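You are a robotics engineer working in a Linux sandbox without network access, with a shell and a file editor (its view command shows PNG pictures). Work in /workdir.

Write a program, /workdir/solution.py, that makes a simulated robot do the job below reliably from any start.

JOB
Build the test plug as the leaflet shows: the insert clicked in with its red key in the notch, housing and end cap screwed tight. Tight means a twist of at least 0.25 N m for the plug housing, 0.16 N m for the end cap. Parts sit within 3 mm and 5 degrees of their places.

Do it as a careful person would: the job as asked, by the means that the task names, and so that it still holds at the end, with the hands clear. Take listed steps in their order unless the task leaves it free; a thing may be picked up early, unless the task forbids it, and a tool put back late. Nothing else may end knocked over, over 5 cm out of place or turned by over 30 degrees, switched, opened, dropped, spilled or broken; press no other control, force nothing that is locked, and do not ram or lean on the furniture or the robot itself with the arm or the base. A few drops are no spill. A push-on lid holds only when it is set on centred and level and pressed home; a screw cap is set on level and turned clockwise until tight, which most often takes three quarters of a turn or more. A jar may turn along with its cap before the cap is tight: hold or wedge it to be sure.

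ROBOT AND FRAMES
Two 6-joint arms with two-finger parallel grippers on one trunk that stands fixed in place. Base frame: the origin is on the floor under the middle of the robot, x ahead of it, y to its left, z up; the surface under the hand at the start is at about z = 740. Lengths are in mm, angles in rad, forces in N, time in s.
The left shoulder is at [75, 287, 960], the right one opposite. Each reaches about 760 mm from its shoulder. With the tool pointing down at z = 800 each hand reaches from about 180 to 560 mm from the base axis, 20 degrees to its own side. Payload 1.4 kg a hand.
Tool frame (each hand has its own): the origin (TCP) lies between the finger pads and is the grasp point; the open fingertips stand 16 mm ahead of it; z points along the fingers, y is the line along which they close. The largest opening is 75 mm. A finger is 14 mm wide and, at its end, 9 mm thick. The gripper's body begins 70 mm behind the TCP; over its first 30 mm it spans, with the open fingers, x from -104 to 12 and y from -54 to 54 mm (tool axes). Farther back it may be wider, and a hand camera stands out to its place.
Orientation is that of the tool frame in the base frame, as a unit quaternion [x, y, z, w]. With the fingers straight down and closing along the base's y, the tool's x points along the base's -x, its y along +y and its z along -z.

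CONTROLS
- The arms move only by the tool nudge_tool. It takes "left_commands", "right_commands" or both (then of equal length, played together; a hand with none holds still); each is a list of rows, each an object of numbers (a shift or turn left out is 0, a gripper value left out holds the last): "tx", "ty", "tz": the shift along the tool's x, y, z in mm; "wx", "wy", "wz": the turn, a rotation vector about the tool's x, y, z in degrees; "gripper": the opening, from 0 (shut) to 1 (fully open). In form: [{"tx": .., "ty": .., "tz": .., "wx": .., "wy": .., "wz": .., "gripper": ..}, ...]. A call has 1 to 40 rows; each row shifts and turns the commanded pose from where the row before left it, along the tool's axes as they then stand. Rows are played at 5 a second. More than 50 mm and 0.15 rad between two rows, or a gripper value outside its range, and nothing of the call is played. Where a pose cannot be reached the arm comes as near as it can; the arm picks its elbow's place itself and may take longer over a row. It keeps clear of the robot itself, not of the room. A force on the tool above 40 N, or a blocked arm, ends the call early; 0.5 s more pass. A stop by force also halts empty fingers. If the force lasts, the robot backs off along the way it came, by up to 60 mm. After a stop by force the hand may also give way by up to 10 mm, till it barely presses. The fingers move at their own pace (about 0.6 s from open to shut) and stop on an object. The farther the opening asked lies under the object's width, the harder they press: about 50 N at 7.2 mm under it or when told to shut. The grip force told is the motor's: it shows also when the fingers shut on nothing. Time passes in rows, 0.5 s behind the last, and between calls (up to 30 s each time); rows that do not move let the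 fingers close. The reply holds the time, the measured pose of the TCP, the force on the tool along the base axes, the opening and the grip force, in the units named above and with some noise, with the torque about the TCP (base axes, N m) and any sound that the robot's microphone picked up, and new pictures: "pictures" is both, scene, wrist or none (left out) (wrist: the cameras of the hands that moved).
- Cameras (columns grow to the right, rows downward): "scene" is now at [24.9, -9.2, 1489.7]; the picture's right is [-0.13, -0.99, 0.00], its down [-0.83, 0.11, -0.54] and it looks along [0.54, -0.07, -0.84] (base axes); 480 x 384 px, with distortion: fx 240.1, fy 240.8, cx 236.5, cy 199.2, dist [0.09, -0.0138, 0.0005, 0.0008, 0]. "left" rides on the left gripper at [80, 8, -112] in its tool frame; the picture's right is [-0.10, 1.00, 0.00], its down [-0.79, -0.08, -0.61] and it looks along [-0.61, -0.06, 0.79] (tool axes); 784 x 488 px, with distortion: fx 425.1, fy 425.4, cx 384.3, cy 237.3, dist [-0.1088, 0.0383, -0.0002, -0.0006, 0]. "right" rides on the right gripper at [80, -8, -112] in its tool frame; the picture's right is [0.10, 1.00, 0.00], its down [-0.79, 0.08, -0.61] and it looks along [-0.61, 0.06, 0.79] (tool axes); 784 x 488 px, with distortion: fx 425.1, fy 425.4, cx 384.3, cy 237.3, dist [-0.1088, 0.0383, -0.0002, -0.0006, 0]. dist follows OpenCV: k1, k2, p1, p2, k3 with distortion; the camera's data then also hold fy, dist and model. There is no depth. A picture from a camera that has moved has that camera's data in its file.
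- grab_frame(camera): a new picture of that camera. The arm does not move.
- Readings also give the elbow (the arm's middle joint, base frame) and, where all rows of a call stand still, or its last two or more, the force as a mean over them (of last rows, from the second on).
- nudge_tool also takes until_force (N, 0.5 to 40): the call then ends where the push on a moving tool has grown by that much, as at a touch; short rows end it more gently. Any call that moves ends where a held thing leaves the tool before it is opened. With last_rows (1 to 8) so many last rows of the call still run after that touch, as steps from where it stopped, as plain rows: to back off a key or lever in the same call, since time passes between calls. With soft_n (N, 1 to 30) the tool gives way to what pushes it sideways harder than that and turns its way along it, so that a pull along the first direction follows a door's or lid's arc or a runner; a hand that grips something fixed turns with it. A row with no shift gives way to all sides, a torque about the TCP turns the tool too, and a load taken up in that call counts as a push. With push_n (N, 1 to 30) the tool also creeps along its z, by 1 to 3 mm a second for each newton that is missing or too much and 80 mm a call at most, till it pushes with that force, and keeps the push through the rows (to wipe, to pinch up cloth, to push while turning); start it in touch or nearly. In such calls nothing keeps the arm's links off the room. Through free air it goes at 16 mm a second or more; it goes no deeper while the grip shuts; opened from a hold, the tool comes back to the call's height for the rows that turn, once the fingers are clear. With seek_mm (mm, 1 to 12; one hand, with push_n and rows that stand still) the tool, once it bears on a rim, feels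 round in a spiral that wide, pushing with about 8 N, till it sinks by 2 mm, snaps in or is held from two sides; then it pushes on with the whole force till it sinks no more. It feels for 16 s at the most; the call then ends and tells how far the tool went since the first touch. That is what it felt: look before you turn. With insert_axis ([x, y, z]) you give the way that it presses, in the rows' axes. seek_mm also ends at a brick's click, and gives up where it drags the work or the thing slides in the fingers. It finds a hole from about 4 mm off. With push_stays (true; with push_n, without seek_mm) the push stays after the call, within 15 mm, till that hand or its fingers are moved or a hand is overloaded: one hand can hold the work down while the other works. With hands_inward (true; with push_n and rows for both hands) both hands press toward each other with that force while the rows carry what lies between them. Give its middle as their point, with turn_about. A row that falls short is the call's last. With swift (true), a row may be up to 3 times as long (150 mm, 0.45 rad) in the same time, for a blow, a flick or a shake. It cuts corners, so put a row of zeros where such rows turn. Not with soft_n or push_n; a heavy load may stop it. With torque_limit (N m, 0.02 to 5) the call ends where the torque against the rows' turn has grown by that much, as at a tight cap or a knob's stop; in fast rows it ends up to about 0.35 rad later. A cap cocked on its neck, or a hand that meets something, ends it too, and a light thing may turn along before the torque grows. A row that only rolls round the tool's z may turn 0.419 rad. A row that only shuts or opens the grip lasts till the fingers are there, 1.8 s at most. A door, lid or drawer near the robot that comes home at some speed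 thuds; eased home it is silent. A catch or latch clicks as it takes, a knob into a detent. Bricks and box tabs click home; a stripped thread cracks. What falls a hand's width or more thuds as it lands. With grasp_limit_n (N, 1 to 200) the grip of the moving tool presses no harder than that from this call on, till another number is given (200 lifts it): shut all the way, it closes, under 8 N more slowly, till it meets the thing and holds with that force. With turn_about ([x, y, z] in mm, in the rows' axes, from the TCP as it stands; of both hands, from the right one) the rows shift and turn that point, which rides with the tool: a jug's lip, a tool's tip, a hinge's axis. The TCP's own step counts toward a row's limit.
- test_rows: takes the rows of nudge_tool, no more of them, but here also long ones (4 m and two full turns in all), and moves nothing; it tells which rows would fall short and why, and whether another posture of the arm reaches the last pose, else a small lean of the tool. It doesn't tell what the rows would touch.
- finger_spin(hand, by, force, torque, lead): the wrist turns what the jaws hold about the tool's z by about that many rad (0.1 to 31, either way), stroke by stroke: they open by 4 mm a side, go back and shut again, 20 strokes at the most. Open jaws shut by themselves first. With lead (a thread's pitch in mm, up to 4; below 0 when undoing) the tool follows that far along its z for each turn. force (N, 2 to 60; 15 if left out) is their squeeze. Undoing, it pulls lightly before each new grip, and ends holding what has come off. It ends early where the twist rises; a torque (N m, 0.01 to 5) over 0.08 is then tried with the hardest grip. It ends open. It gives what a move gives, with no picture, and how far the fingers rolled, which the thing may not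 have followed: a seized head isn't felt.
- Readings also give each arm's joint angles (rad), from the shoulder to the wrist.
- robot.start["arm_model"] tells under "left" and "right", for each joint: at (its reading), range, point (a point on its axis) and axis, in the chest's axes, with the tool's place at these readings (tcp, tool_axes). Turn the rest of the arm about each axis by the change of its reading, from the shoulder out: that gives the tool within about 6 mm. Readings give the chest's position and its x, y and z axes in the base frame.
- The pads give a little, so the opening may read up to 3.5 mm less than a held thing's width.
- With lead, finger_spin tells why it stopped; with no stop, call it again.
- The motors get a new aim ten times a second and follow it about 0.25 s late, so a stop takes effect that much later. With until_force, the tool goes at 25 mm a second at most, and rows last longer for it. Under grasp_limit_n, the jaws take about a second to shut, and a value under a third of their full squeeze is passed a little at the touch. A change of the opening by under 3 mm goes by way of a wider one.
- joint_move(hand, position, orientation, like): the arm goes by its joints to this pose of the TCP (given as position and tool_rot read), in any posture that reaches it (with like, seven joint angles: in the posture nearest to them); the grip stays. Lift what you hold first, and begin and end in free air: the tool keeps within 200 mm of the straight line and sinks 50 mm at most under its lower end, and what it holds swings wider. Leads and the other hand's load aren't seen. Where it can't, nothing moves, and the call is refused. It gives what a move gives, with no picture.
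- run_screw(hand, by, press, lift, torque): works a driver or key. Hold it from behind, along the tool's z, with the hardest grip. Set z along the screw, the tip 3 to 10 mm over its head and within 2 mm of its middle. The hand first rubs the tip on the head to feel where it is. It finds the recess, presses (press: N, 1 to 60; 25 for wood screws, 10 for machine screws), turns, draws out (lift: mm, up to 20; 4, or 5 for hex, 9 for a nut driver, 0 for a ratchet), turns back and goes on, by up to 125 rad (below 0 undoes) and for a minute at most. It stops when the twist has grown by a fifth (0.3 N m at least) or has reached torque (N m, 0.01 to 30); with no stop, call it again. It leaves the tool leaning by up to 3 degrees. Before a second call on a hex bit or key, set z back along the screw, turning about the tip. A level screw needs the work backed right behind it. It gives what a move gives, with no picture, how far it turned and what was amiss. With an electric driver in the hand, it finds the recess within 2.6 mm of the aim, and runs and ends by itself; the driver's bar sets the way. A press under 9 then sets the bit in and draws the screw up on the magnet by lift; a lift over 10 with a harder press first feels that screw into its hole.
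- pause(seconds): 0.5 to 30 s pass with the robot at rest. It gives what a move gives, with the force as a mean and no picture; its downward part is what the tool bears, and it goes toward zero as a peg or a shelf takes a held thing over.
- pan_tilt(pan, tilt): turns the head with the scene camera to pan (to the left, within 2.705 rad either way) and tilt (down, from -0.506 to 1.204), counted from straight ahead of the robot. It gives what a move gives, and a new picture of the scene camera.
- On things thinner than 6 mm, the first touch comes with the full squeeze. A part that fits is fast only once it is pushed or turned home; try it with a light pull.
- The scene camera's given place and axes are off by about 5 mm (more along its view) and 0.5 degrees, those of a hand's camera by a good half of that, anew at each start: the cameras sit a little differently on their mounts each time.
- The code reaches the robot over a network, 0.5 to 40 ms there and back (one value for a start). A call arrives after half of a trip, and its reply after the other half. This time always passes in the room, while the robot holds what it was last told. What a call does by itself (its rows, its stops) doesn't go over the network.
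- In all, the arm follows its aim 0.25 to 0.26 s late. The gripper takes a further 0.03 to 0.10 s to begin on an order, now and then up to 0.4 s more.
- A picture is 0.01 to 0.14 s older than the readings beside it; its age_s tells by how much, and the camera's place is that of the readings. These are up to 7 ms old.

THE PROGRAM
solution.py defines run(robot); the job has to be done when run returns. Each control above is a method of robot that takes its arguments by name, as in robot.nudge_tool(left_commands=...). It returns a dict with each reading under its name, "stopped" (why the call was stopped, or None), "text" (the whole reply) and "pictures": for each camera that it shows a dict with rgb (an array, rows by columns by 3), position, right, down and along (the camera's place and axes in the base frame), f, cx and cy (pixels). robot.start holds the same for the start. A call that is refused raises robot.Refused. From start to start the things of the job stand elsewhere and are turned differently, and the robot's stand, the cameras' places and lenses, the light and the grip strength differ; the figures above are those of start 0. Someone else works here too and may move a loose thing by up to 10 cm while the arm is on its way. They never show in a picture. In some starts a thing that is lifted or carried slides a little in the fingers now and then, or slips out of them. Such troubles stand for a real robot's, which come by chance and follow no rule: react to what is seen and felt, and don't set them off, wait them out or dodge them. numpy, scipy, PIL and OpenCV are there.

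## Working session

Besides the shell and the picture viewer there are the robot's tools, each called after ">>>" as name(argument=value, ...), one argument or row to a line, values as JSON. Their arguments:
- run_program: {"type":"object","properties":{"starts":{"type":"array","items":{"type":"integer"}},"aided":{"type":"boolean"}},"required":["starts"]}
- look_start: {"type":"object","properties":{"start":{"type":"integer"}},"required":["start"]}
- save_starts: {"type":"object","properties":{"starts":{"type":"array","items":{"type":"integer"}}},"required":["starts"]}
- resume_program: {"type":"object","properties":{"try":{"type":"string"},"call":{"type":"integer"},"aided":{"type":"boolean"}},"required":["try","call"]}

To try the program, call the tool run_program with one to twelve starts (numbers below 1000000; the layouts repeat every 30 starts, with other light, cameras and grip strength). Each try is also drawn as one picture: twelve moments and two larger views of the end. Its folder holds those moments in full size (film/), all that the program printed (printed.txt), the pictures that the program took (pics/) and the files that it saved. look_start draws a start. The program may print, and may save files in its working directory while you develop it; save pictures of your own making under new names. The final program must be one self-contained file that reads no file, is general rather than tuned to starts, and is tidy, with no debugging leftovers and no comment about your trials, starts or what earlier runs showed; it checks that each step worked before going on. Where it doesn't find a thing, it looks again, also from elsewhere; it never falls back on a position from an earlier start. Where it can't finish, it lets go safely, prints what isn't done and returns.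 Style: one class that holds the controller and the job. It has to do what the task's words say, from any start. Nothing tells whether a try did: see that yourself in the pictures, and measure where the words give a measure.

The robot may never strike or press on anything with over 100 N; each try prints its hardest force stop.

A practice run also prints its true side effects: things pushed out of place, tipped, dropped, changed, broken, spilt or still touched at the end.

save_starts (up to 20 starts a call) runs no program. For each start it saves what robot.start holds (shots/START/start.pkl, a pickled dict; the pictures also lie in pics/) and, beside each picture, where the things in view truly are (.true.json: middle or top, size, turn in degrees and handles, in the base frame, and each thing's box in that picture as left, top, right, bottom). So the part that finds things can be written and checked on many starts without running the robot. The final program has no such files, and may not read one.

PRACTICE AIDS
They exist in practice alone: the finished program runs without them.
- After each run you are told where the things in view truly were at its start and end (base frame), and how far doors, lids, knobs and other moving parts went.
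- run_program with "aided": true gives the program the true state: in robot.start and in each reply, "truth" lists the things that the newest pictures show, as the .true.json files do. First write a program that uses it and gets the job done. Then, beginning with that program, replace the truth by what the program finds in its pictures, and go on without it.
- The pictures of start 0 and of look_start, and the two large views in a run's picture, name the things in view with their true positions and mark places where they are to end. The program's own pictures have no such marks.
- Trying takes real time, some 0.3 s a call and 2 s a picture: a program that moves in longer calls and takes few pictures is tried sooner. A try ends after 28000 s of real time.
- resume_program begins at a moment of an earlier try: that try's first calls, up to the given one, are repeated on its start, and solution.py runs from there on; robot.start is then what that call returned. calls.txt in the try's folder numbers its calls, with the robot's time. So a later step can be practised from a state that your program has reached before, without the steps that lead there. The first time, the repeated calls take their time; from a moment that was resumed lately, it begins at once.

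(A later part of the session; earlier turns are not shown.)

```bash
cd /workdir && cat dev/vis.py
```

```text
from types import SimpleNamespace

import cv2
import numpy as np
from scipy.ndimage import gaussian_filter1d
from scipy.spatial.transform import Rotation

UP = np.array([0.0, 0.0, 1.0])

# Colour mixes (of red, green, blue) that are higher inside an edge than outside it.
ANY = (0.0, 0.0, 0.0)
BRIGHT = (0.33, 0.34, 0.33)
DARK = (-0.33, -0.34, -0.33)
BLUE = (-1.0, 0.0, 1.0)
NOT_BLUE = (1.0, 0.0, -1.0)
ORANGE = (1.0, 0.0, -1.0)
GREEN = (-0.7, 1.4, -0.7)
RED = (1.0, -1.0, 0.0)


def frame(position=(0, 0, 0), rotvec=(0, 0, 0)):
    pose = np.eye(4)
    pose[:3, :3] = cv2.Rodrigues(np.array(rotvec, float))[0]
    pose[:3, 3] = position
    return pose


def inverse(pose):
    out = np.eye(4)
    out[:3, :3] = pose[:3, :3].T
    out[:3, 3] = -pose[:3, :3].T @ pose[:3, 3]
    return out


def apply(pose, points):
    return np.asarray(points, float) @ pose[:3, :3].T + pose[:3, 3]


def turn_of(pose):
    return Rotation.from_matrix(pose[:3, :3]).as_rotvec()


def unit(vectors):
    vectors = np.asarray(vectors, float)
    return vectors / np.maximum(np.linalg.norm(vectors, axis=-1, keepdims=True), 1e-9)


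def make_view(picture):
    """A picture with its colour cast and brightness evened out, and its camera's data."""
    rgb = picture["rgb"].astype(np.float32)
    sample = rgb[::4, ::4].reshape(-1, 3)
    level = sample.mean(axis=1)
    white = np.median(sample[(level >= np.percentile(level, 60)) & (level <= np.percentile(level, 90))], axis=0)
    pose = frame(picture["position"])
    pose[:3, :3] = Rotation.from_matrix(np.array([picture[k] for k in ("right", "down", "along")]).T).as_matrix()
    return SimpleNamespace(rgb=rgb * (200.0 / np.maximum(white, 20.0)).astype(np.float32), pose=pose,
                           focal=np.array([picture["f"], picture.get("fy", picture["f"])]),
                           centre=np.array([picture["cx"], picture["cy"]]),
                           dist=np.array(picture.get("dist", np.zeros(5)), float),
                           hidden=np.zeros(rgb.shape[:2], np.uint8))


def project(view, points):
    """Pixels of points that are given in the camera's axes."""
    depth = np.maximum(points[..., 2], 1.0)
    x, y = np.clip(points[..., 0] / depth, -1.5, 1.5), np.clip(points[..., 1] / depth, -1.5, 1.5)
    k1, k2, p1, p2, k3 = view.dist
    r = x * x + y * y
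    gain = 1 + r * (k1 + r * (k2 + r * k3))
    bent = np.stack([x * gain + 2 * p1 * x * y + p2 * (r + 2 * x * x),
                     y * gain + p1 * (r + 2 * y * y) + 2 * p2 * x * y], axis=-1)
    return bent * view.focal + view.centre


def rays(view, pixels):
    """Directions of pixels in the camera's axes."""
    pixels = np.asarray(pixels, float)
    out = np.concatenate([(pixels - view.centre) / view.focal, np.ones(pixels.shape[:-1] + (1,))], axis=-1)
    for _ in range(10):
        out[..., :2] += (pixels - project(view, out)) / view.focal
    return out


def sample(image, pixels, border=0, order=cv2.INTER_LINEAR):
    flat = pixels.reshape(-1, 2).astype(np.float32)
    pad = -len(flat) % 1024
    grid = np.pad(flat, ((0, pad), (0, 0))).reshape(-1, 1024, 2)
    out = cv2.remap(image, grid, None, order, borderMode=cv2.BORDER_CONSTANT, borderValue=(border,) * 4)
    return out.reshape((-1,) + image.shape[2:])[:len(flat)].reshape(pixels.shape[:-1] + image.shape[2:])


# An outline is an array with one row for each edge point:
# place (3), direction along the edge (3), direction out of it (3), colour mix (3), weight (1).

def edge_rows(points, along, outward, colour, weight):
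    rows = np.empty((len(points), 13))
    rows[:, 0:3], rows[:, 3:6], rows[:, 6:9], rows[:, 9:12], rows[:, 12] = points, along, outward, colour, weight
    return rows


def line_edge(start, end, outward, colour, weight=1.0, spacing=2.5):
    start, end = np.array(start, float), np.array(end, float)
    count = max(2, int(np.linalg.norm(end - start) / spacing))
    share = (np.arange(count)[:, None] + 0.5) / count
    return edge_rows(start + share * (end - start), unit(end - start), outward, colour, weight)


def box_edge(x0, x1, y0, y1, z, colour, weight=1.0, trim=1.5):
    return np.vstack([line_edge((x0, y0 + trim, z), (x0, y1 - trim, z), (-1, 0, 0), colour, weight),
                      line_edge((x1, y0 + trim, z), (x1, y1 - trim, z), (1, 0, 0), colour, weight),
                      line_edge((x0 + trim, y0, z), (x1 - trim, y0, z), (0, -1, 0), colour, weight),
                      line_edge((x0 + trim, y1, z), (x1 - trim, y1, z), (0, 1, 0), colour, weight)])


def circle_edge(radius, z, colour, weight=1.0, count=40, centre=(0, 0)):
    angle = (np.arange(count) + 0.5) * 2 * np.pi / count
    out = np.stack([np.cos(angle), np.sin(angle), 0 * angle], axis=1)
    return edge_rows(out * radius + (*centre, z), np.cross(UP, out), out, colour, weight)


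def flank_edge(eye, low, high, colour, weight=1.0):
    """The two sides of a cone between (radius, z) pairs, as seen from the eye."""
    slope = (high[0] - low[0]) / (high[1] - low[1])
    cosine = (low[0] + slope * (eye[2] - low[1])) / max(np.hypot(eye[0], eye[1]), 1e-6)
    if abs(cosine) > 0.95:
        return np.empty((0, 13))
    sides = []
    for sign in (-1, 1):
        angle = np.arctan2(eye[1], eye[0]) + sign * np.arccos(cosine)
        out = np.array([np.cos(angle), np.sin(angle), 0.0])
        sides.append(line_edge(out * low[0] + low[1] * UP, out * high[0] + high[1] * UP, out, colour, weight, 2.0))
    return np.vstack(sides)


def facing(rows, eye):
    """Above 0 where the edge's outer side is turned toward the eye."""
    return np.sum(rows[:, 6:9] * unit((eye - rows[:, :3]) * (1, 1, 0)), axis=1)


def in_sight(rows, eye, solid):
    """The rows that the thing itself does not cover."""
    steps = np.cumsum(np.linspace(0.8, 3.5, 36))[:, None, None]
    return rows[~solid(rows[:, :3] + steps * unit(eye - rows[:, :3])).any(axis=0)]


def in_tube(points, outer, inner=None):
    """Whether points lie in a turned body, whose walls are lists of (radius, z)."""
    radius, z = np.hypot(points[..., 0], points[..., 1]), points[..., 2]
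    outer = np.array(outer, float)
    inside = (z > outer[0, 1] + 0.2) & (z < outer[-1, 1] - 0.2) & (radius < np.interp(z, outer[:, 1], outer[:, 0]) - 0.25)
    if inner is not None:
        inner = np.array(inner, float)
        inside &= radius > np.interp(z, inner[:, 1], inner[:, 0]) + 0.25
    return inside


def on_picture(view, pose, rows):
    """Pixels and outward normals of outline rows, for a thing at this pose in the camera's axes."""
    pixels = project(view, apply(pose, rows[:, :3]))
    along = unit(project(view, apply(pose, rows[:, :3] + 0.1 * rows[:, 3:6])) - pixels)
    normal = along[:, ::-1] * (1, -1)
    outward = project(view, apply(pose, rows[:, :3] + 0.1 * rows[:, 6:9])) - pixels
    return pixels, normal * np.where(np.sum(normal * outward, axis=1) < 0, -1, 1)[:, None]


def contrast(slope, colours):
    """How much a change of colour along the outward normal looks like the edge that is sought."""
    signed = -np.sum(slope * colours, axis=-1)
    plain = np.sqrt(np.mean(slope ** 2, axis=-1))
    return np.where(np.any(colours != 0, axis=-1), np.maximum(signed, 0), plain)


def find_edges(view, pixels, normals, colours, reach):
    """For each point the offset along its normal to the likeliest edge, that edge's strength, and if it is in view."""
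    offsets = np.arange(-2 * np.ceil(reach) - 5, 2 * np.ceil(reach) + 5.1) / 2
    across = pixels[:, None] + offsets[None, :, None] * normals[:, None]
    along = normals[:, None, ::-1] * (1, -1)
    profile = sum(sample(view.rgb, across + step * along, order=cv2.INTER_CUBIC) for step in (-1, 0, 1)) / 3
    sharp = np.sqrt(np.mean(gaussian_filter1d(profile, 1.3, axis=1, order=1) ** 2, axis=-1))
    strength = np.minimum(2 * sharp, contrast(5 * gaussian_filter1d(profile, 2.5, axis=1, order=1), colours[:, None]))
    strength[:, :4] = strength[:, -4:] = 0
    covered = cv2.dilate(sample(view.hidden, across, 1, cv2.INTER_NEAREST), np.ones((1, 7), np.uint8)) > 0
    peak = (sharp >= np.roll(sharp, 1, 1)) & (sharp > np.roll(sharp, -1, 1)) & ~covered
    merit = peak * strength / (strength + 8) * np.exp(-0.5 * (offsets / (0.7 * reach)) ** 2)
    best, index = np.clip(merit.argmax(axis=1), 4, len(offsets) - 5), np.arange(len(pixels))
    before, top, after = (sharp[index, best + step] for step in (-1, 0, 1))
    shift = np.clip(0.5 * (before - after) / np.minimum(before - 2 * top + after, -1e-6), -0.5, 0.5)
    return (offsets[best] + shift / 2, np.where(merit[index, best] > 0, strength[index, best], 0),
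            ~covered[:, len(offsets) // 2])


def turned_shape(profile, colour):
    """A turned part. Its profile goes round the section, outside upward: (radius, z, crease colour, weight)."""
    corners = np.array([row[:2] for row in profile], float)
    section = np.zeros((400, 160), np.uint8)
    cv2.fillPoly(section, [np.round((corners + (1, 1)) * 64).astype(np.int32)], 1, shift=4)
    section = cv2.erode(section, np.ones((3, 3), np.uint8)) > 0

    def solid(points):
        column = np.clip(4 * np.hypot(points[..., 0], points[..., 1]) + 4.5, 0, 159).astype(int)
        return section[np.clip(4 * points[..., 2] + 4.5, 0, 399).astype(int), column]

    return SimpleNamespace(profile=profile, corners=corners, colour=colour, solid=solid,
                           radius=corners[:, 0].max(), height=corners[:, 1].max())


def turned_rows(shape, eye):
    """All circles and flanks of a turned part, with the direction in which each points out of the material."""
    rows, bisectors = [], []
    sides = np.roll(shape.corners, -1, axis=0) - shape.corners
    normals = unit(sides[:, ::-1] * (1, -1))
    for i, (radius, z, colour, weight) in enumerate(shape.profile):
        if weight > 0:
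            rows.append(circle_edge(radius, z, colour, weight))
            bisector = unit(normals[i] + normals[i - 1])
            bisectors.append(rows[-1][:, 6:9] * bisector[0] + UP * bisector[1])
        if radius > 0 and sides[i, 1] > 3:
            rows.append(flank_edge(eye, shape.corners[i], shape.corners[i] + sides[i], ANY))
            bisectors.append(rows[-1][:, 6:9])
    return np.vstack(rows), np.vstack(bisectors)


def turned_outline(shape, eye, mask=False):
    rows, bisectors = turned_rows(shape, eye)
    toward = unit(eye - rows[:, :3])
    steps = np.cumsum(np.linspace(0.6, 3.0, 36))[:, None, None]
    seen = ~shape.solid(rows[:, :3] + steps * toward).any(axis=0)
    free = ~shape.solid(rows[:, :3] + 0.5 * bisectors - steps * toward).any(axis=0)
    free &= np.sum(bisectors * rows[:, 6:9], axis=1) > 0
    rows[free, 6:9], rows[free, 9:12], rows[free, 12] = bisectors[free], shape.colour, 1.0
    return (rows, seen) if mask else rows[seen]


def slopes(view, blur):
    smooth = cv2.GaussianBlur(view.rgb, (0, 0), blur)
    clear = (cv2.dilate(view.hidden, np.ones((5, 5), np.uint8)) == 0)[..., None] * np.float32(blur / 8)
    return cv2.Sobel(smooth, -1, 1, 0) * clear, cv2.Sobel(smooth, -1, 0, 1) * clear


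def match_shifts(view, pose, rows, shifts, gradient):
    """How well the outline matches the picture when the thing is shifted (camera's axes) by each of shifts."""
    _, normals = on_picture(view, pose, rows)
    pixels = project(view, apply(pose, rows[:, :3]) + shifts[:, None])
    right, down = (sample(image, pixels) for image in gradient)
    nx, ny = (normals[:, i, None].astype(np.float32) for i in (0, 1))
    colours = rows[:, 9:12].astype(np.float32)
    strength = np.maximum(contrast(right * nx + down * ny, colours)
                          - np.sqrt(np.mean((down * nx - right * ny) ** 2, axis=-1)), 0)
    return strength / (strength + 5) @ rows[:, 12] / rows[:, 12].sum()


def fit(view, outline, pose, sigma, prior=None, reaches=(6, 4, 3, 2, 1.5, 1.5), pivot=(0, 0, 0)):
    """Moves a thing's pose (camera's axes) till its outline lies on the picture's edges.

    sigma tells how far the pivot may shift, and the thing turn, from prior, along the thing's own axes.
    The result holds the pose, the share of the outline that was found, and the share that was in view.
    """
    to_pivot = frame(pivot)
    prior = (pose if prior is None else prior) @ to_pivot
    stiffness = 1 / np.array(sigma, float) ** 2
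    for reach in reaches:
        rows = outline(inverse(pose)[:3, 3])
        pixels, normals = on_picture(view, pose, rows)
        offset, strength, shown = find_edges(view, pixels, normals, rows[:, 9:12], reach)
        local = rows[:, :3] - pivot
        moves = [np.broadcast_to(axis, local.shape) for axis in np.eye(3)] + [np.cross(axis, local) for axis in np.eye(3)]
        moved = project(view, apply(pose, rows[:, :3] + 1e-4 * np.array(moves)))
        jacobian = np.sum((moved - pixels) * normals, axis=-1).T / 1e-4
        gap = inverse(pose @ to_pivot) @ prior
        pull = stiffness * np.r_[gap[:3, 3], turn_of(gap)]
        step = np.zeros(6)
        for _ in range(3):
            weight = (rows[:, 12] * shown * strength / (strength + 5) / max(0.7, 0.4 * reach) ** 2
                      / (1 + ((offset - jacobian @ step) / (0.4 * reach)) ** 2) ** 2)
            information = jacobian.T @ (jacobian * weight[:, None]) + np.diag(stiffness)
            step = np.linalg.solve(information, jacobian.T @ (weight * offset) + pull)
        pose = pose @ to_pivot @ frame(step[:3], step[3:]) @ inverse(to_pivot)
    found = strength / (strength + 2) * np.exp(-0.5 * ((offset - jacobian @ step) / 0.9) ** 2)
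    seen = np.sum(rows[:, 12] * shown)
    return SimpleNamespace(pose=pose, score=np.sum(rows[:, 12] * shown * found) / max(seen, 1e-6),
                           share=seen / rows[:, 12].sum(), spread=np.sqrt(np.diag(np.linalg.inv(information))))


FINGER_TIP, FINGER_HEEL, FINGER_ROOT = (5.2, 0.15, 16.0), (-5.3, 0.1, 15.8), (-43.8, 0.4, -27.7)
FINGER_NAIL, FINGER_KNEE = (6.2, 2.6, 16.0), (6.0, 7.7, -11.6)


def finger_points(points, side, opening):
    return (np.array(points) + (0, opening / 2, 0)) * (1, side, 1)


def finger_outline(opening):
    rows = []
    for side in (-1, 1):
        tip, heel, root, nail, knee = finger_points(
            [FINGER_TIP, FINGER_HEEL, FINGER_ROOT, FINGER_NAIL, FINGER_KNEE], side, opening)
        for start, end, first, last, count, outward in ((tip, heel, 0.2, 0.8, 4, (0, -side, 0)),
                                                        (heel, root, 0.05, 0.4, 10, (0, -side, 0)),
                                                        (nail, knee, 0.1, 0.9, 16, (0, side, 0)),
                                                        (tip, nail, 0.3, 0.7, 3, (1, 0, 0))):
            points = start + np.linspace(first, last, count)[:, None] * (end - start)
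            rows.append(edge_rows(points, unit(end - start), outward, DARK, 1.0))
    return np.vstack(rows)


def grid_of(xs, ys, zs):
    return np.stack(np.meshgrid(xs, ys, zs), axis=-1).reshape(-1, 3)


def find_mount(view, mount, opening):
    """The hand camera's true place in the tool's axes, from where the fingertips stand in its picture."""
    rows, tool = finger_outline(opening), inverse(mount)
    shifts = grid_of(np.arange(-9, 9.1, 0.5), np.arange(-9, 9.1, 0.5), np.arange(-9, 9.1, 3))
    first = frame(shifts[match_shifts(view, tool, rows, shifts, slopes(view, 1.5)).argmax()]) @ tool
    result = fit(view, lambda eye: rows, first, (3, 3, 3, 0.005, 0.005, 0.005), tool, (4, 3, 2, 1.5, 1.5))
    return inverse(result.pose), result.score


def hide(view, points, margin):
    """Marks the convex hull of points (camera's axes) as covered."""
    hull = cv2.convexHull(np.round(project(view, points)).astype(np.int32))
    cv2.fillConvexPoly(view.hidden, hull, 1)
    cv2.polylines(view.hidden, [hull], True, 1, 2 * margin + 1)


def hide_gripper(view, mount, opening):
    for side in (-1, 1):
        for points in ([FINGER_TIP, FINGER_HEEL, FINGER_NAIL, FINGER_KNEE, FINGER_ROOT],
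                       [FINGER_KNEE, FINGER_ROOT, (8, 25, -53), (8, 25, -70), (-60, 0, -60), (6, 0, -70)]):
            hide(view, apply(inverse(mount), finger_points(points, side, opening)), 2)
    hide(view, apply(inverse(mount), grid_of((9, -40), (-62, 62), (-59, -72))), 2)


PLATE, BLOCK, FLANGE, RIM = 8.0, 32.4, 58.7, 71.8


def fixture_solid(points):
    radius, z = np.hypot(points[..., 0], points[..., 1]), points[..., 2]
    block = (np.abs(points[..., 0]) < 30.3) & (np.abs(points[..., 1]) < 37) & (z < BLOCK - 0.4)
    return block | (radius < 21) & (z < FLANGE - 0.3) | (radius < 16.6) & (radius > 13.9) & (z < RIM - 0.3)


def fixture_outline(eye, built=0):
    """The fixture's edges; built is the height up to which the plug stands on it."""
    top, low = (box_edge(-49.85, 49.85, -65, 65, z, BLUE, weight, 4) for z, weight in ((PLATE, 1), (PLATE - 4.2, 0.15)))
    block = box_edge(-29.9, 29.9, -36.2, 36.2, BLOCK, NOT_BLUE, 0.7, 2)
    rows = [top[facing(top, eye) < 0], low[facing(low, eye) > 0], block[facing(block, eye) < 0],
            box_edge(34.2, 46.5, -28.6, 28.6, PLATE, BRIGHT)]
    rows += [circle_edge(1.96, 12.45, DARK, 1.5, 8, (x, y)) for x in (-38.3, 38.3) for y in (-53.5, 53.5)]
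    rows += [line_edge((22, side * 2.5, BLOCK), (28.5, side * 2.5, BLOCK), (0, side, 0), RED, 1, 1.5) for side in (-1, 1)]
    if not built:
        rows += [circle_edge(13.6, RIM, DARK), circle_edge(16.8, RIM, ANY, 0.3)]
        return in_sight(np.vstack(rows), eye, fixture_solid)
    return in_sight(np.vstack(rows), eye, lambda points: fixture_solid(points) | (
        (np.hypot(points[..., 0], points[..., 1]) < 22) & (points[..., 2] < built) & (points[..., 2] > BLOCK + 10)))


def ring_outline(eye):
    middle = circle_edge(19.0, 2.0, GREEN)
    across = unit(np.cross(middle[:, 3:6], eye - middle[:, :3]))
    return np.vstack([edge_rows(middle[:, :3] + side * 2.0 * across, middle[:, 3:6], side * across, GREEN, 1.0)
                      for side in (-1, 1)])


SHAPES = {
    "insert": turned_shape([(-1, 0, ANY, 0), (13, 0, ANY, 0.5), (13, 37.5, ANY, 0.5), (9.25, 37.5, ANY, 0.3),
                            (9.25, 42.8, ANY, 0.5), (-1, 42.8, ANY, 0)], BLUE),
    "sleeve": turned_shape([(9.9, 0, DARK, 0.4), (12.5, 0, ANY, 0.5), (12.5, 22, BRIGHT, 1), (9.9, 22, DARK, 1.5)], ANY),
    "housing": turned_shape([(17, 0, ANY, 0), (21, 0, ANY, 0.5), (21, 32.6, ANY, 0), (17, 50, ANY, 1), (12.4, 50, ANY, 0),
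                             (12.4, 62, ANY, 1), (9, 62, DARK, 1.5), (9, 46, ANY, 0)], ANY),
    "cap": turned_shape([(-1, 0, ANY, 0), (17, 0, ANY, 0.5), (17, 16, ANY, 0.3), (15.3, 20, ANY, 0.7), (-1, 20, ANY, 0)], ORANGE),
}


def outline_of(name):
    return ring_outline if name == "ring" else lambda eye: turned_outline(SHAPES[name], eye)
```

```bash
cd /workdir && cat dev/kin.py && cat dev/exp.py
```

```text
import numpy as np
from scipy.spatial.transform import Rotation as Rot
class Arm:
    def __init__(s,m,chest_p,chest_R):
        s.idx=[0,1,3,4,5,6]
        s.at=np.array(m['at'])[s.idx]; s.rng=np.array(m['range'])[s.idx]
        s.pt=np.array(m['point'])[s.idx]@chest_R.T+chest_p
        ax=np.array(m['axis'])[s.idx]@chest_R.T; s.ax=ax/np.linalg.norm(ax,axis=1)[:,None]
        s.tcp=chest_R@np.array(m['tcp'])+chest_p
        s.R0=Rot.from_matrix(chest_R@np.array(m['tool_axes']).T).as_matrix()
    def fk(s,q):
        R=np.eye(3);t=np.zeros(3);P=[];A=[]
        for i in range(6):
            P.append(R@s.pt[i]+t);A.append(R@s.ax[i])
            a=s.ax[i];K=np.array([[0,-a[2],a[1]],[a[2],0,-a[0]],[-a[1],a[0],0]]);d=q[i]-s.at[i]
            Ri=np.eye(3)+np.sin(d)*K+(1-np.cos(d))*K@K
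            t=R@(s.pt[i]-Ri@s.pt[i])+t;R=R@Ri
        return R@s.tcp+t,R@s.R0,np.array(P),np.array(A)
    def ik(s,p,R,q0,n=60,margin=0.0):
        q=np.array(q0,float)
        for _ in range(n):
            pp,RR,P,A=s.fk(q)
            e=np.r_[p-pp,200*Rot.from_matrix(R@RR.T).as_rotvec()]
            if np.linalg.norm(e)<0.05:break
            J=np.vstack([np.cross(A,pp-P).T,200*A.T])
            dq=J.T@np.linalg.solve(J@J.T+100*np.eye(6),e)
            dq*=min(1,0.4/np.abs(dq).max())
            q=np.clip(q+dq,s.rng[:,0]+margin,s.rng[:,1]-margin)
        return q,np.linalg.norm(e)
import sys;sys.path.insert(0,'/workdir/dev')
from shape import *
from kin import Arm
DOWN=np.diag([-1.,1,-1,1])
MOUNT={'left':frame([79.92,7.87,-112.06],[-0.496,-0.5474,1.6015]),'right':frame([80.08,-7.96,-111.48],[-0.5335,-0.4835,1.4155])}
rad=np.radians
def orient(p,az,tilt=0): return frame(p,[0,0,rad(az)])@frame(rotvec=[0,-rad(tilt),0])@DOWN
def desc(T): return '%s tilt %s'%(T[:3,3],np.degrees(T[:2,2]))
LOG=open('out.txt','a') if 'runs' in __import__('os').getcwd() else None
def log(*a): print(*a,file=LOG,flush=True)
class X:
    def __init__(s,robot,start,F):
        s.r=robot;s.last=robot.start;d=pickle.load(open(f'/workdir/shots/{start}/start.pkl','rb'));s.d=d
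        s.arm={h:Arm(d['arm_model'][h],np.array([0,0,960.]),np.eye(3)) for h in MOUNT}
        s.mount={h:find_mount(make_view(d['pictures'][h]),MOUNT[h],d[h+'_gripper_width'])[0] for h in MOUNT}
        s.E={h:np.eye(4) for h in MOUNT};s.off={h:np.zeros(3) for h in MOUNT};s.F=F;s.pics=[];s.n=0;s.truth={}
    def read(s,h): return toolpose(s.last,h)
    def tool(s,h):
        T=s.read(h);p=T[:3,3]+s.off[h];T=s.E[h]@T;T[:3,3]=p;return T
    def toread(s,h,T):
        p=T[:3,3]-s.off[h];T=inverse(s.E[h])@T;T[:3,3]=p;return T
    def q(s,h): return np.array(s.last[h+'_joint angles'])[[0,1,3,4,5,6]]
    def call(s,name,**kw):
        s.last=getattr(s.r,name)(**kw);s.n+=1;return s.last
    def extra(s): return [l for l in s.last['text'].split('\n') if not any(l.startswith(k) for k in('t:','left_','right_','chest','head','left joints','right joints'))]
    def play(s,h,P,grip=None,still=0,**kw):
        rows=[]
        for a,b in zip(P,P[1:]):
            D=inverse(a)@b;rows.append(dict(zip(('tx','ty','tz','wx','wy','wz'),map(float,np.r_[D[:3,3],np.degrees(turn_of(D))]))))
        rows+=[{} for _ in range(still)]
        if grip is not None: rows[0]['gripper']=grip/75
        s.call('nudge_tool',**{h+'_commands':rows},**kw)
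        if s.extra(): log('   !',s.n,s.extra())
        if 'out of reach' in s.last['text']: raise Exception('reach')
    def go(s,h,T,**kw):
        a=s.arm[h];T=s.toread(h,T);q0=s.q(h);q1,e=a.ik(T[:3,3],T[:3,:3],np.r_[q0[0],.4,1.7,.9,1.57,0],margin=0.03)
        if e>1: raise Exception(('UNREACH',h,T[:3,3],e,q1))
        for n in range(1,41):
            P=[]
            for k in range(n+1):
                p,R=a.fk(q0+(q1-q0)*k/n)[:2];M=frame(p);M[:3,:3]=R;P.append(M)
            if all(np.linalg.norm(b[:3,3]-a_[:3,3])<42 and np.linalg.norm(turn_of(inverse(a_)@b))<0.13 for a_,b in zip(P,P[1:])): break
        s.play(h,P,**kw)
    def lin(s,h,T,step=20,gain=1,**kw):
        A=s.read(h);T=s.toread(h,T);d=(T[:3,3]-A[:3,3])*gain;w=turn_of(inverse(A)@T)*gain
        n=max(1,int(np.ceil(max(np.linalg.norm(d)/step,np.linalg.norm(w)/.1))))
        s.play(h,[frame(d*k/n)@A@frame(rotvec=w*k/n) for k in range(n+1)],**kw)
    def settle(s,h,T,tol=0.6,ztol=1.5,gain=.6,n=12):
        for i in range(n):
            e=s.tool(h)[:3,3]-T[:3,3]
            if np.hypot(*e[:2])<tol and abs(e[2])<ztol:break
            s.lin(h,T,gain=gain)
        log('   settle',i,s.tool(h)[:3,3]-T[:3,3])
    def grip(s,h,w,force=None,rows=6):
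        s.play(h,[],grip=w,still=rows,**({'grasp_limit_n':force} if force else {}));log('   grip',s.last[h+'_gripper_width'],s.last[h+'_grip_force'])
    def snap(s,h,name=None):
        r=s.r.grab_frame(camera=h);s.n+=1;s.truth={t['name']:t for t in r.get('truth',[])}
        s.pics.append(dict(name=name,h=h,pic=r['pictures'][h],last={k:v for k,v in s.last.items() if k!='pictures'},truth=r.get('truth')));pickle.dump(s.pics,open('pics.pkl','wb'))
        v=make_view(r['pictures'][h]);hide_gripper(v,s.mount[h],s.last[h+'_gripper_width']);s.v=v;s.im=None;return v
    def mark(s,r,ol):
        s.im=draw(s.v,r.pose,ol(inverse(r.pose)[:3,3]),s.im,2);cv2.imwrite('ov%02d.png'%(len(s.pics)-1),s.im[...,::-1])
    def cam(s,h): return s.tool(h)@s.mount[h]
    def fixture(s,h,v,built=0,span=25):
        ol=lambda eye:fixture_outline(eye,built)
        M=inverse(s.cam(h))@s.F;rows=ol(inverse(M)[:3,3]);g=np.arange(-span,span+.1,1.5);D=grid_of(g,g,[-10,0,10] if span>10 else [0])@M[:3,:3].T
        M=frame(D[match_shifts(v,M,rows,D,slopes(v,3)).argmax()])@M
        r=fit(v,ol,M,[20,20,20,.1,.1,.1],reaches=(12,8,6,4,3,2,1.5,1.5),pivot=(0,0,RIM));s.mark(r,ol)
        T=s.F@inverse(r.pose)@inverse(s.mount[h]);A=s.read(h);s.off[h]=T[:3,3]-A[:3,3];s.E[h]=frame(rotvec=turn_of(T@inverse(A)))
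        log('   fixture %.2f %.2f'%(r.score,r.share),s.off[h],np.degrees(turn_of(s.E[h])))
    def find(s,h,v,name,W,span=20,sig=(15,15,15,.05,.05,.001)):
        ol=outline_of(name);M=inverse(s.cam(h))@W;rows=ol(inverse(M)[:3,3]);g=np.arange(-span,span+.1,.7);D=grid_of(g,g,[-6,0,6] if span>8 else [-3,0,3])@M[:3,:3].T
        M2=frame(D[match_shifts(v,M,rows,D,slopes(v,1.5)).argmax()])@M
        r=fit(v,ol,M2,sig,M,pivot=(0,0,15));s.mark(r,ol);W=s.cam(h)@r.pose
        log('   find',name,'%.2f %.2f'%(r.score,r.share),desc(W),r.spread*[1,1,1,57,57,57]);return W
    def hidepart(s,h,v,name,W):
        R,H=(21,4) if name=='ring' else (SHAPES[name].radius,SHAPES[name].height)
        hide(v,apply(inverse(s.cam(h))@W,np.vstack([circle_edge(R,z,ANY)[:,:3] for z in(0,H)])),3)
    def tr(s,name):
        t=s.truth.get(name);log('   TRUTH',name,t and (t['centre'],t['yaw'],t['tilt']))
    def state(s,h,tag=''): log(tag,'n',s.n,desc(s.tool(h)),'F',s.last[h+'_ft_force'],'M',s.last[h+'_moment'],'w',s.last[h+'_gripper_width'])
    def park(s,h):
        a=s.arm[h];q=s.q(h).copy();q[1:]=[-0.25,1.75,1.25,1.57,0]
        for q0 in(q[0],-1.):
            q[0]=q0;p,R=a.fk(q)[:2];M=frame(p);M[:3,:3]=R;s.go(h,M)
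    def save(s,tag): pickle.dump((s.E,s.off,getattr(s,'G',None)),open(f'/workdir/dev/st_{tag}.pkl','wb'));log('SAVE',tag,'call',s.n)
    def load(s,tag): s.E,s.off,s.G=pickle.load(open(f'/workdir/dev/st_{tag}.pkl','rb'))
def up(T,d): return frame([0,0,d])@T
def seat(s,h,name,z,az,built=0,hover=8):
    "hover held part over fixture, measure, align"
    W=s.F@frame([0,0,z])
    for it in range(2):
        cur=s.tool(h)@s.G
        # keep tool azimuth az, part upright
        T=orient([0,0,0],az,s.tilt);ax=(T@s.G)[:3,2];T=frame(rotvec=np.cross(ax,UP))@T
        T[:3,3]=W[:3,3]-(T@s.G)[:3,3]
        if it==0: s.go(h,up(T,hover+35));s.lin(h,up(T,hover))
        else: s.lin(h,up(T,hover))
        v=s.snap(h,name+'_over');P=s.find(h,v,name,s.tool(h)@s.G,4,(3,3,3,.05,.05,.001));s.G=inverse(s.tool(h))@P
        s.hidepart(h,v,name,P);s.fixture(h,v,built,8);log('   part in fixture',desc(inverse(s.F)@s.tool(h)@s.G),'G',desc(s.G))
    T=orient([0,0,0],az,s.tilt);ax=(T@s.G)[:3,2];T=frame(rotvec=np.cross(ax,UP))@T;T[:3,3]=W[:3,3]-(T@s.G)[:3,3]
    return T
def pick(s,h,name,W,az,zg,width,force,tilt=0):
    s.tilt=tilt
    T=orient(W[:3,3]+zg*UP,az,tilt)
    s.go(h,up(T,110),grip=width);s.lin(h,up(T,45)@frame([-10,0,0]))
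    v=s.snap(h,name+'_table');W=s.find(h,v,name,W,sig=(15,15,15,.2,.2,.001))
    G0=orient([0,0,zg],az,tilt);Wz=frame(W[:3,3],np.cross(UP,W[:3,2]));T=Wz@G0
    s.lin(h,up(T,15));s.settle(h,up(T,15),1,3);s.lin(h,T,step=5);s.settle(h,T,1,1)
    v=s.snap(h,name+'_between');W=s.find(h,v,name,W,6)
    s.grip(h,0,force,8);s.G=inverse(s.tool(h))@W
    s.lin(h,up(s.tool(h),30),step=10);s.lin(h,up(s.tool(h),70))
    v=s.snap(h,name+'_held');P=s.find(h,v,name,s.tool(h)@s.G,4,(3,3,3,.05,.05,.001));log('   G',desc(s.G));s.G=inverse(s.tool(h))@P;log('   G',desc(s.G))
def aligned(s,z,az):
    W=s.F@frame([0,0,z]);T=orient([0,0,0],az,s.tilt);ax=(T@s.G)[:3,2];T=frame(rotvec=np.cross(ax,UP))@T;T[:3,3]=W[:3,3]-(T@s.G)[:3,3];return T
def measure(s,h,name,tag,built=0,sig=(3,3,3,.05,.05,.001)):
    v=s.snap(h,tag);P=s.find(h,v,name,s.tool(h)@s.G,4,sig);s.G=inverse(s.tool(h))@P
    s.hidepart(h,v,name,P);s.fixture(h,v,built,6);log('   part in fixture',desc(inverse(s.F)@s.tool(h)@s.G),'G',desc(s.G))
def descend(s,h,T,depth,step=1.0,gain=.6,tol=.5,n=40):
    "closed loop: go down only while aligned"
    z=s.tool(h)[2,3]
    for i in range(n):
        A=s.tool(h);e=T[:3,3]-A[:3,3]
        log('     ',s.n,-e,np.round(s.last[h+'_ft_force'],0))
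        if e[2]>depth:break
        d=np.r_[e[:2]*gain,-step if np.hypot(*e[:2])<tol else 0]
        R=s.read(h);s.play(h,[R,frame(s.E[h][:3,:3].T@d)@R])
def servo(s,h,name,z,az,built,hover=3,tol=.5,n=6):
    for i in range(n):
        T=aligned(s,z,az);e=T[:3,3]+hover*UP-s.tool(h)[:3,3]
        if i and np.hypot(*e[:2])<tol:break
        T2=up(T,hover if abs(e[2])>2.5 else hover-e[2]);s.lin(h,T2,step=5)
        measure(s,h,name,name+'_servo',built)
    return T
def inF(s,h,tag=''): log(tag,'n',s.n,'part',desc(inverse(s.F)@s.tool(h)@s.G),'F',s.last[h+'_ft_force'],'M',s.last[h+'_moment'],'w',s.last[h+'_gripper_width'])
def rel(s,h,d,n=1,still=0,**kw):
    R=s.read(h);d=s.E[h][:3,:3].T@np.array(d,float);s.play(h,[frame(d*k/n)@R for k in range(n+1)],still=still,**kw)
def servo(s,h,name,z,az,built,hover=3,tol=.8,n=6):
    for i in range(n):
        T=aligned(s,z,az);e=T[:3,3]+hover*UP-s.tool(h)[:3,3]
        if i and np.hypot(*e[:2])<tol:break
        T2=up(T,hover if abs(e[2])>2.5 else hover-e[2]);s.lin(h,T2,step=5,gain=.6)
        measure(s,h,name,name+'_servo',built)
    return T
def orbit(s,h,z,azs,built,tag):
    for az in azs:
        s.go(h,orient(s.F[:3,3]+z*UP,az)@frame([10,0,0]));s.fixture(h,s.snap(h,tag),built)
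def wiggle(s,h,d,r,n=6,turns=1,still=0,**kw):
    R=s.read(h);d=np.array(d,float);N=n*turns
    P=[R]+[frame(d*min(1,k/3)+(r*np.array([np.cos(2*np.pi*k/n),np.sin(2*np.pi*k/n),0]) if k<=N else 0))@R for k in range(1,N+2)]
    s.play(h,P,still=still,**kw)
def spin(s,h,deg,pitch=0,step=8,still=0,**kw):
    R=s.read(h);c=s.toread(h,frame([*s.F[:2,3],s.tool(h)[2,3]]))[:3,3];ax=s.E[h][:3,:3].T@UP;n=int(np.ceil(abs(deg)/step))
    if getattr(s,'cen',None) is not None: c=s.cen
    P=[frame(c-ax*pitch*deg*k/n/360)@frame(rotvec=-ax*rad(deg)*k/n)@frame(-c)@R for k in range(n+1)]
    s.play(h,P,still=still,**kw)
def azof(T): return np.degrees(np.arctan2(-T[0,1],T[1,1]))
def tw(s,h,name,tag=''):
    s.snap(h,tag);t=s.truth.get(name);log(tag,s.n,'az %.1f'%azof(s.tool(h)),s.tool(h)[:3,3]-s.F[:3,3],'F',np.round(s.last[h+'_ft_force']),'Mz',s.last[h+'_moment'][2],'w',s.last[h+'_gripper_width'],t and (t['centre'],t['yaw'],t['tilt']))
def orbit2(s,h,zc,built,tag,base=45):
    for az,tilt,d in ((base,0,45),(base-90,0,45),(base+90,0,45),(base-50,22,45),(base+50,22,45),(base,22,45),(base-25,42,45),(base+25,42,45),(base,42,70)):
        T=orient(s.F[:3,3]+zc*UP,az,tilt)@frame([8,0,-d])
        s.go(h,up(T,0));s.fixture(h,s.snap(h,tag),built)
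def orbit3(s,h,zc,built,tag,base=45):
    for az,tilt,d,b in ((base,0,40,10),(base-100,0,40,10),(base+100,0,40,10),(base-60,15,50,25),(base+60,15,50,25),(base,20,50,30),(base-30,35,50,50),(base+30,35,50,50),(base,40,60,70)):
        T=orient(s.F[:3,3]+zc*UP,az,tilt)@frame([b,0,-d])
        s.go(h,T);s.fixture(h,s.snap(h,tag),built)
```

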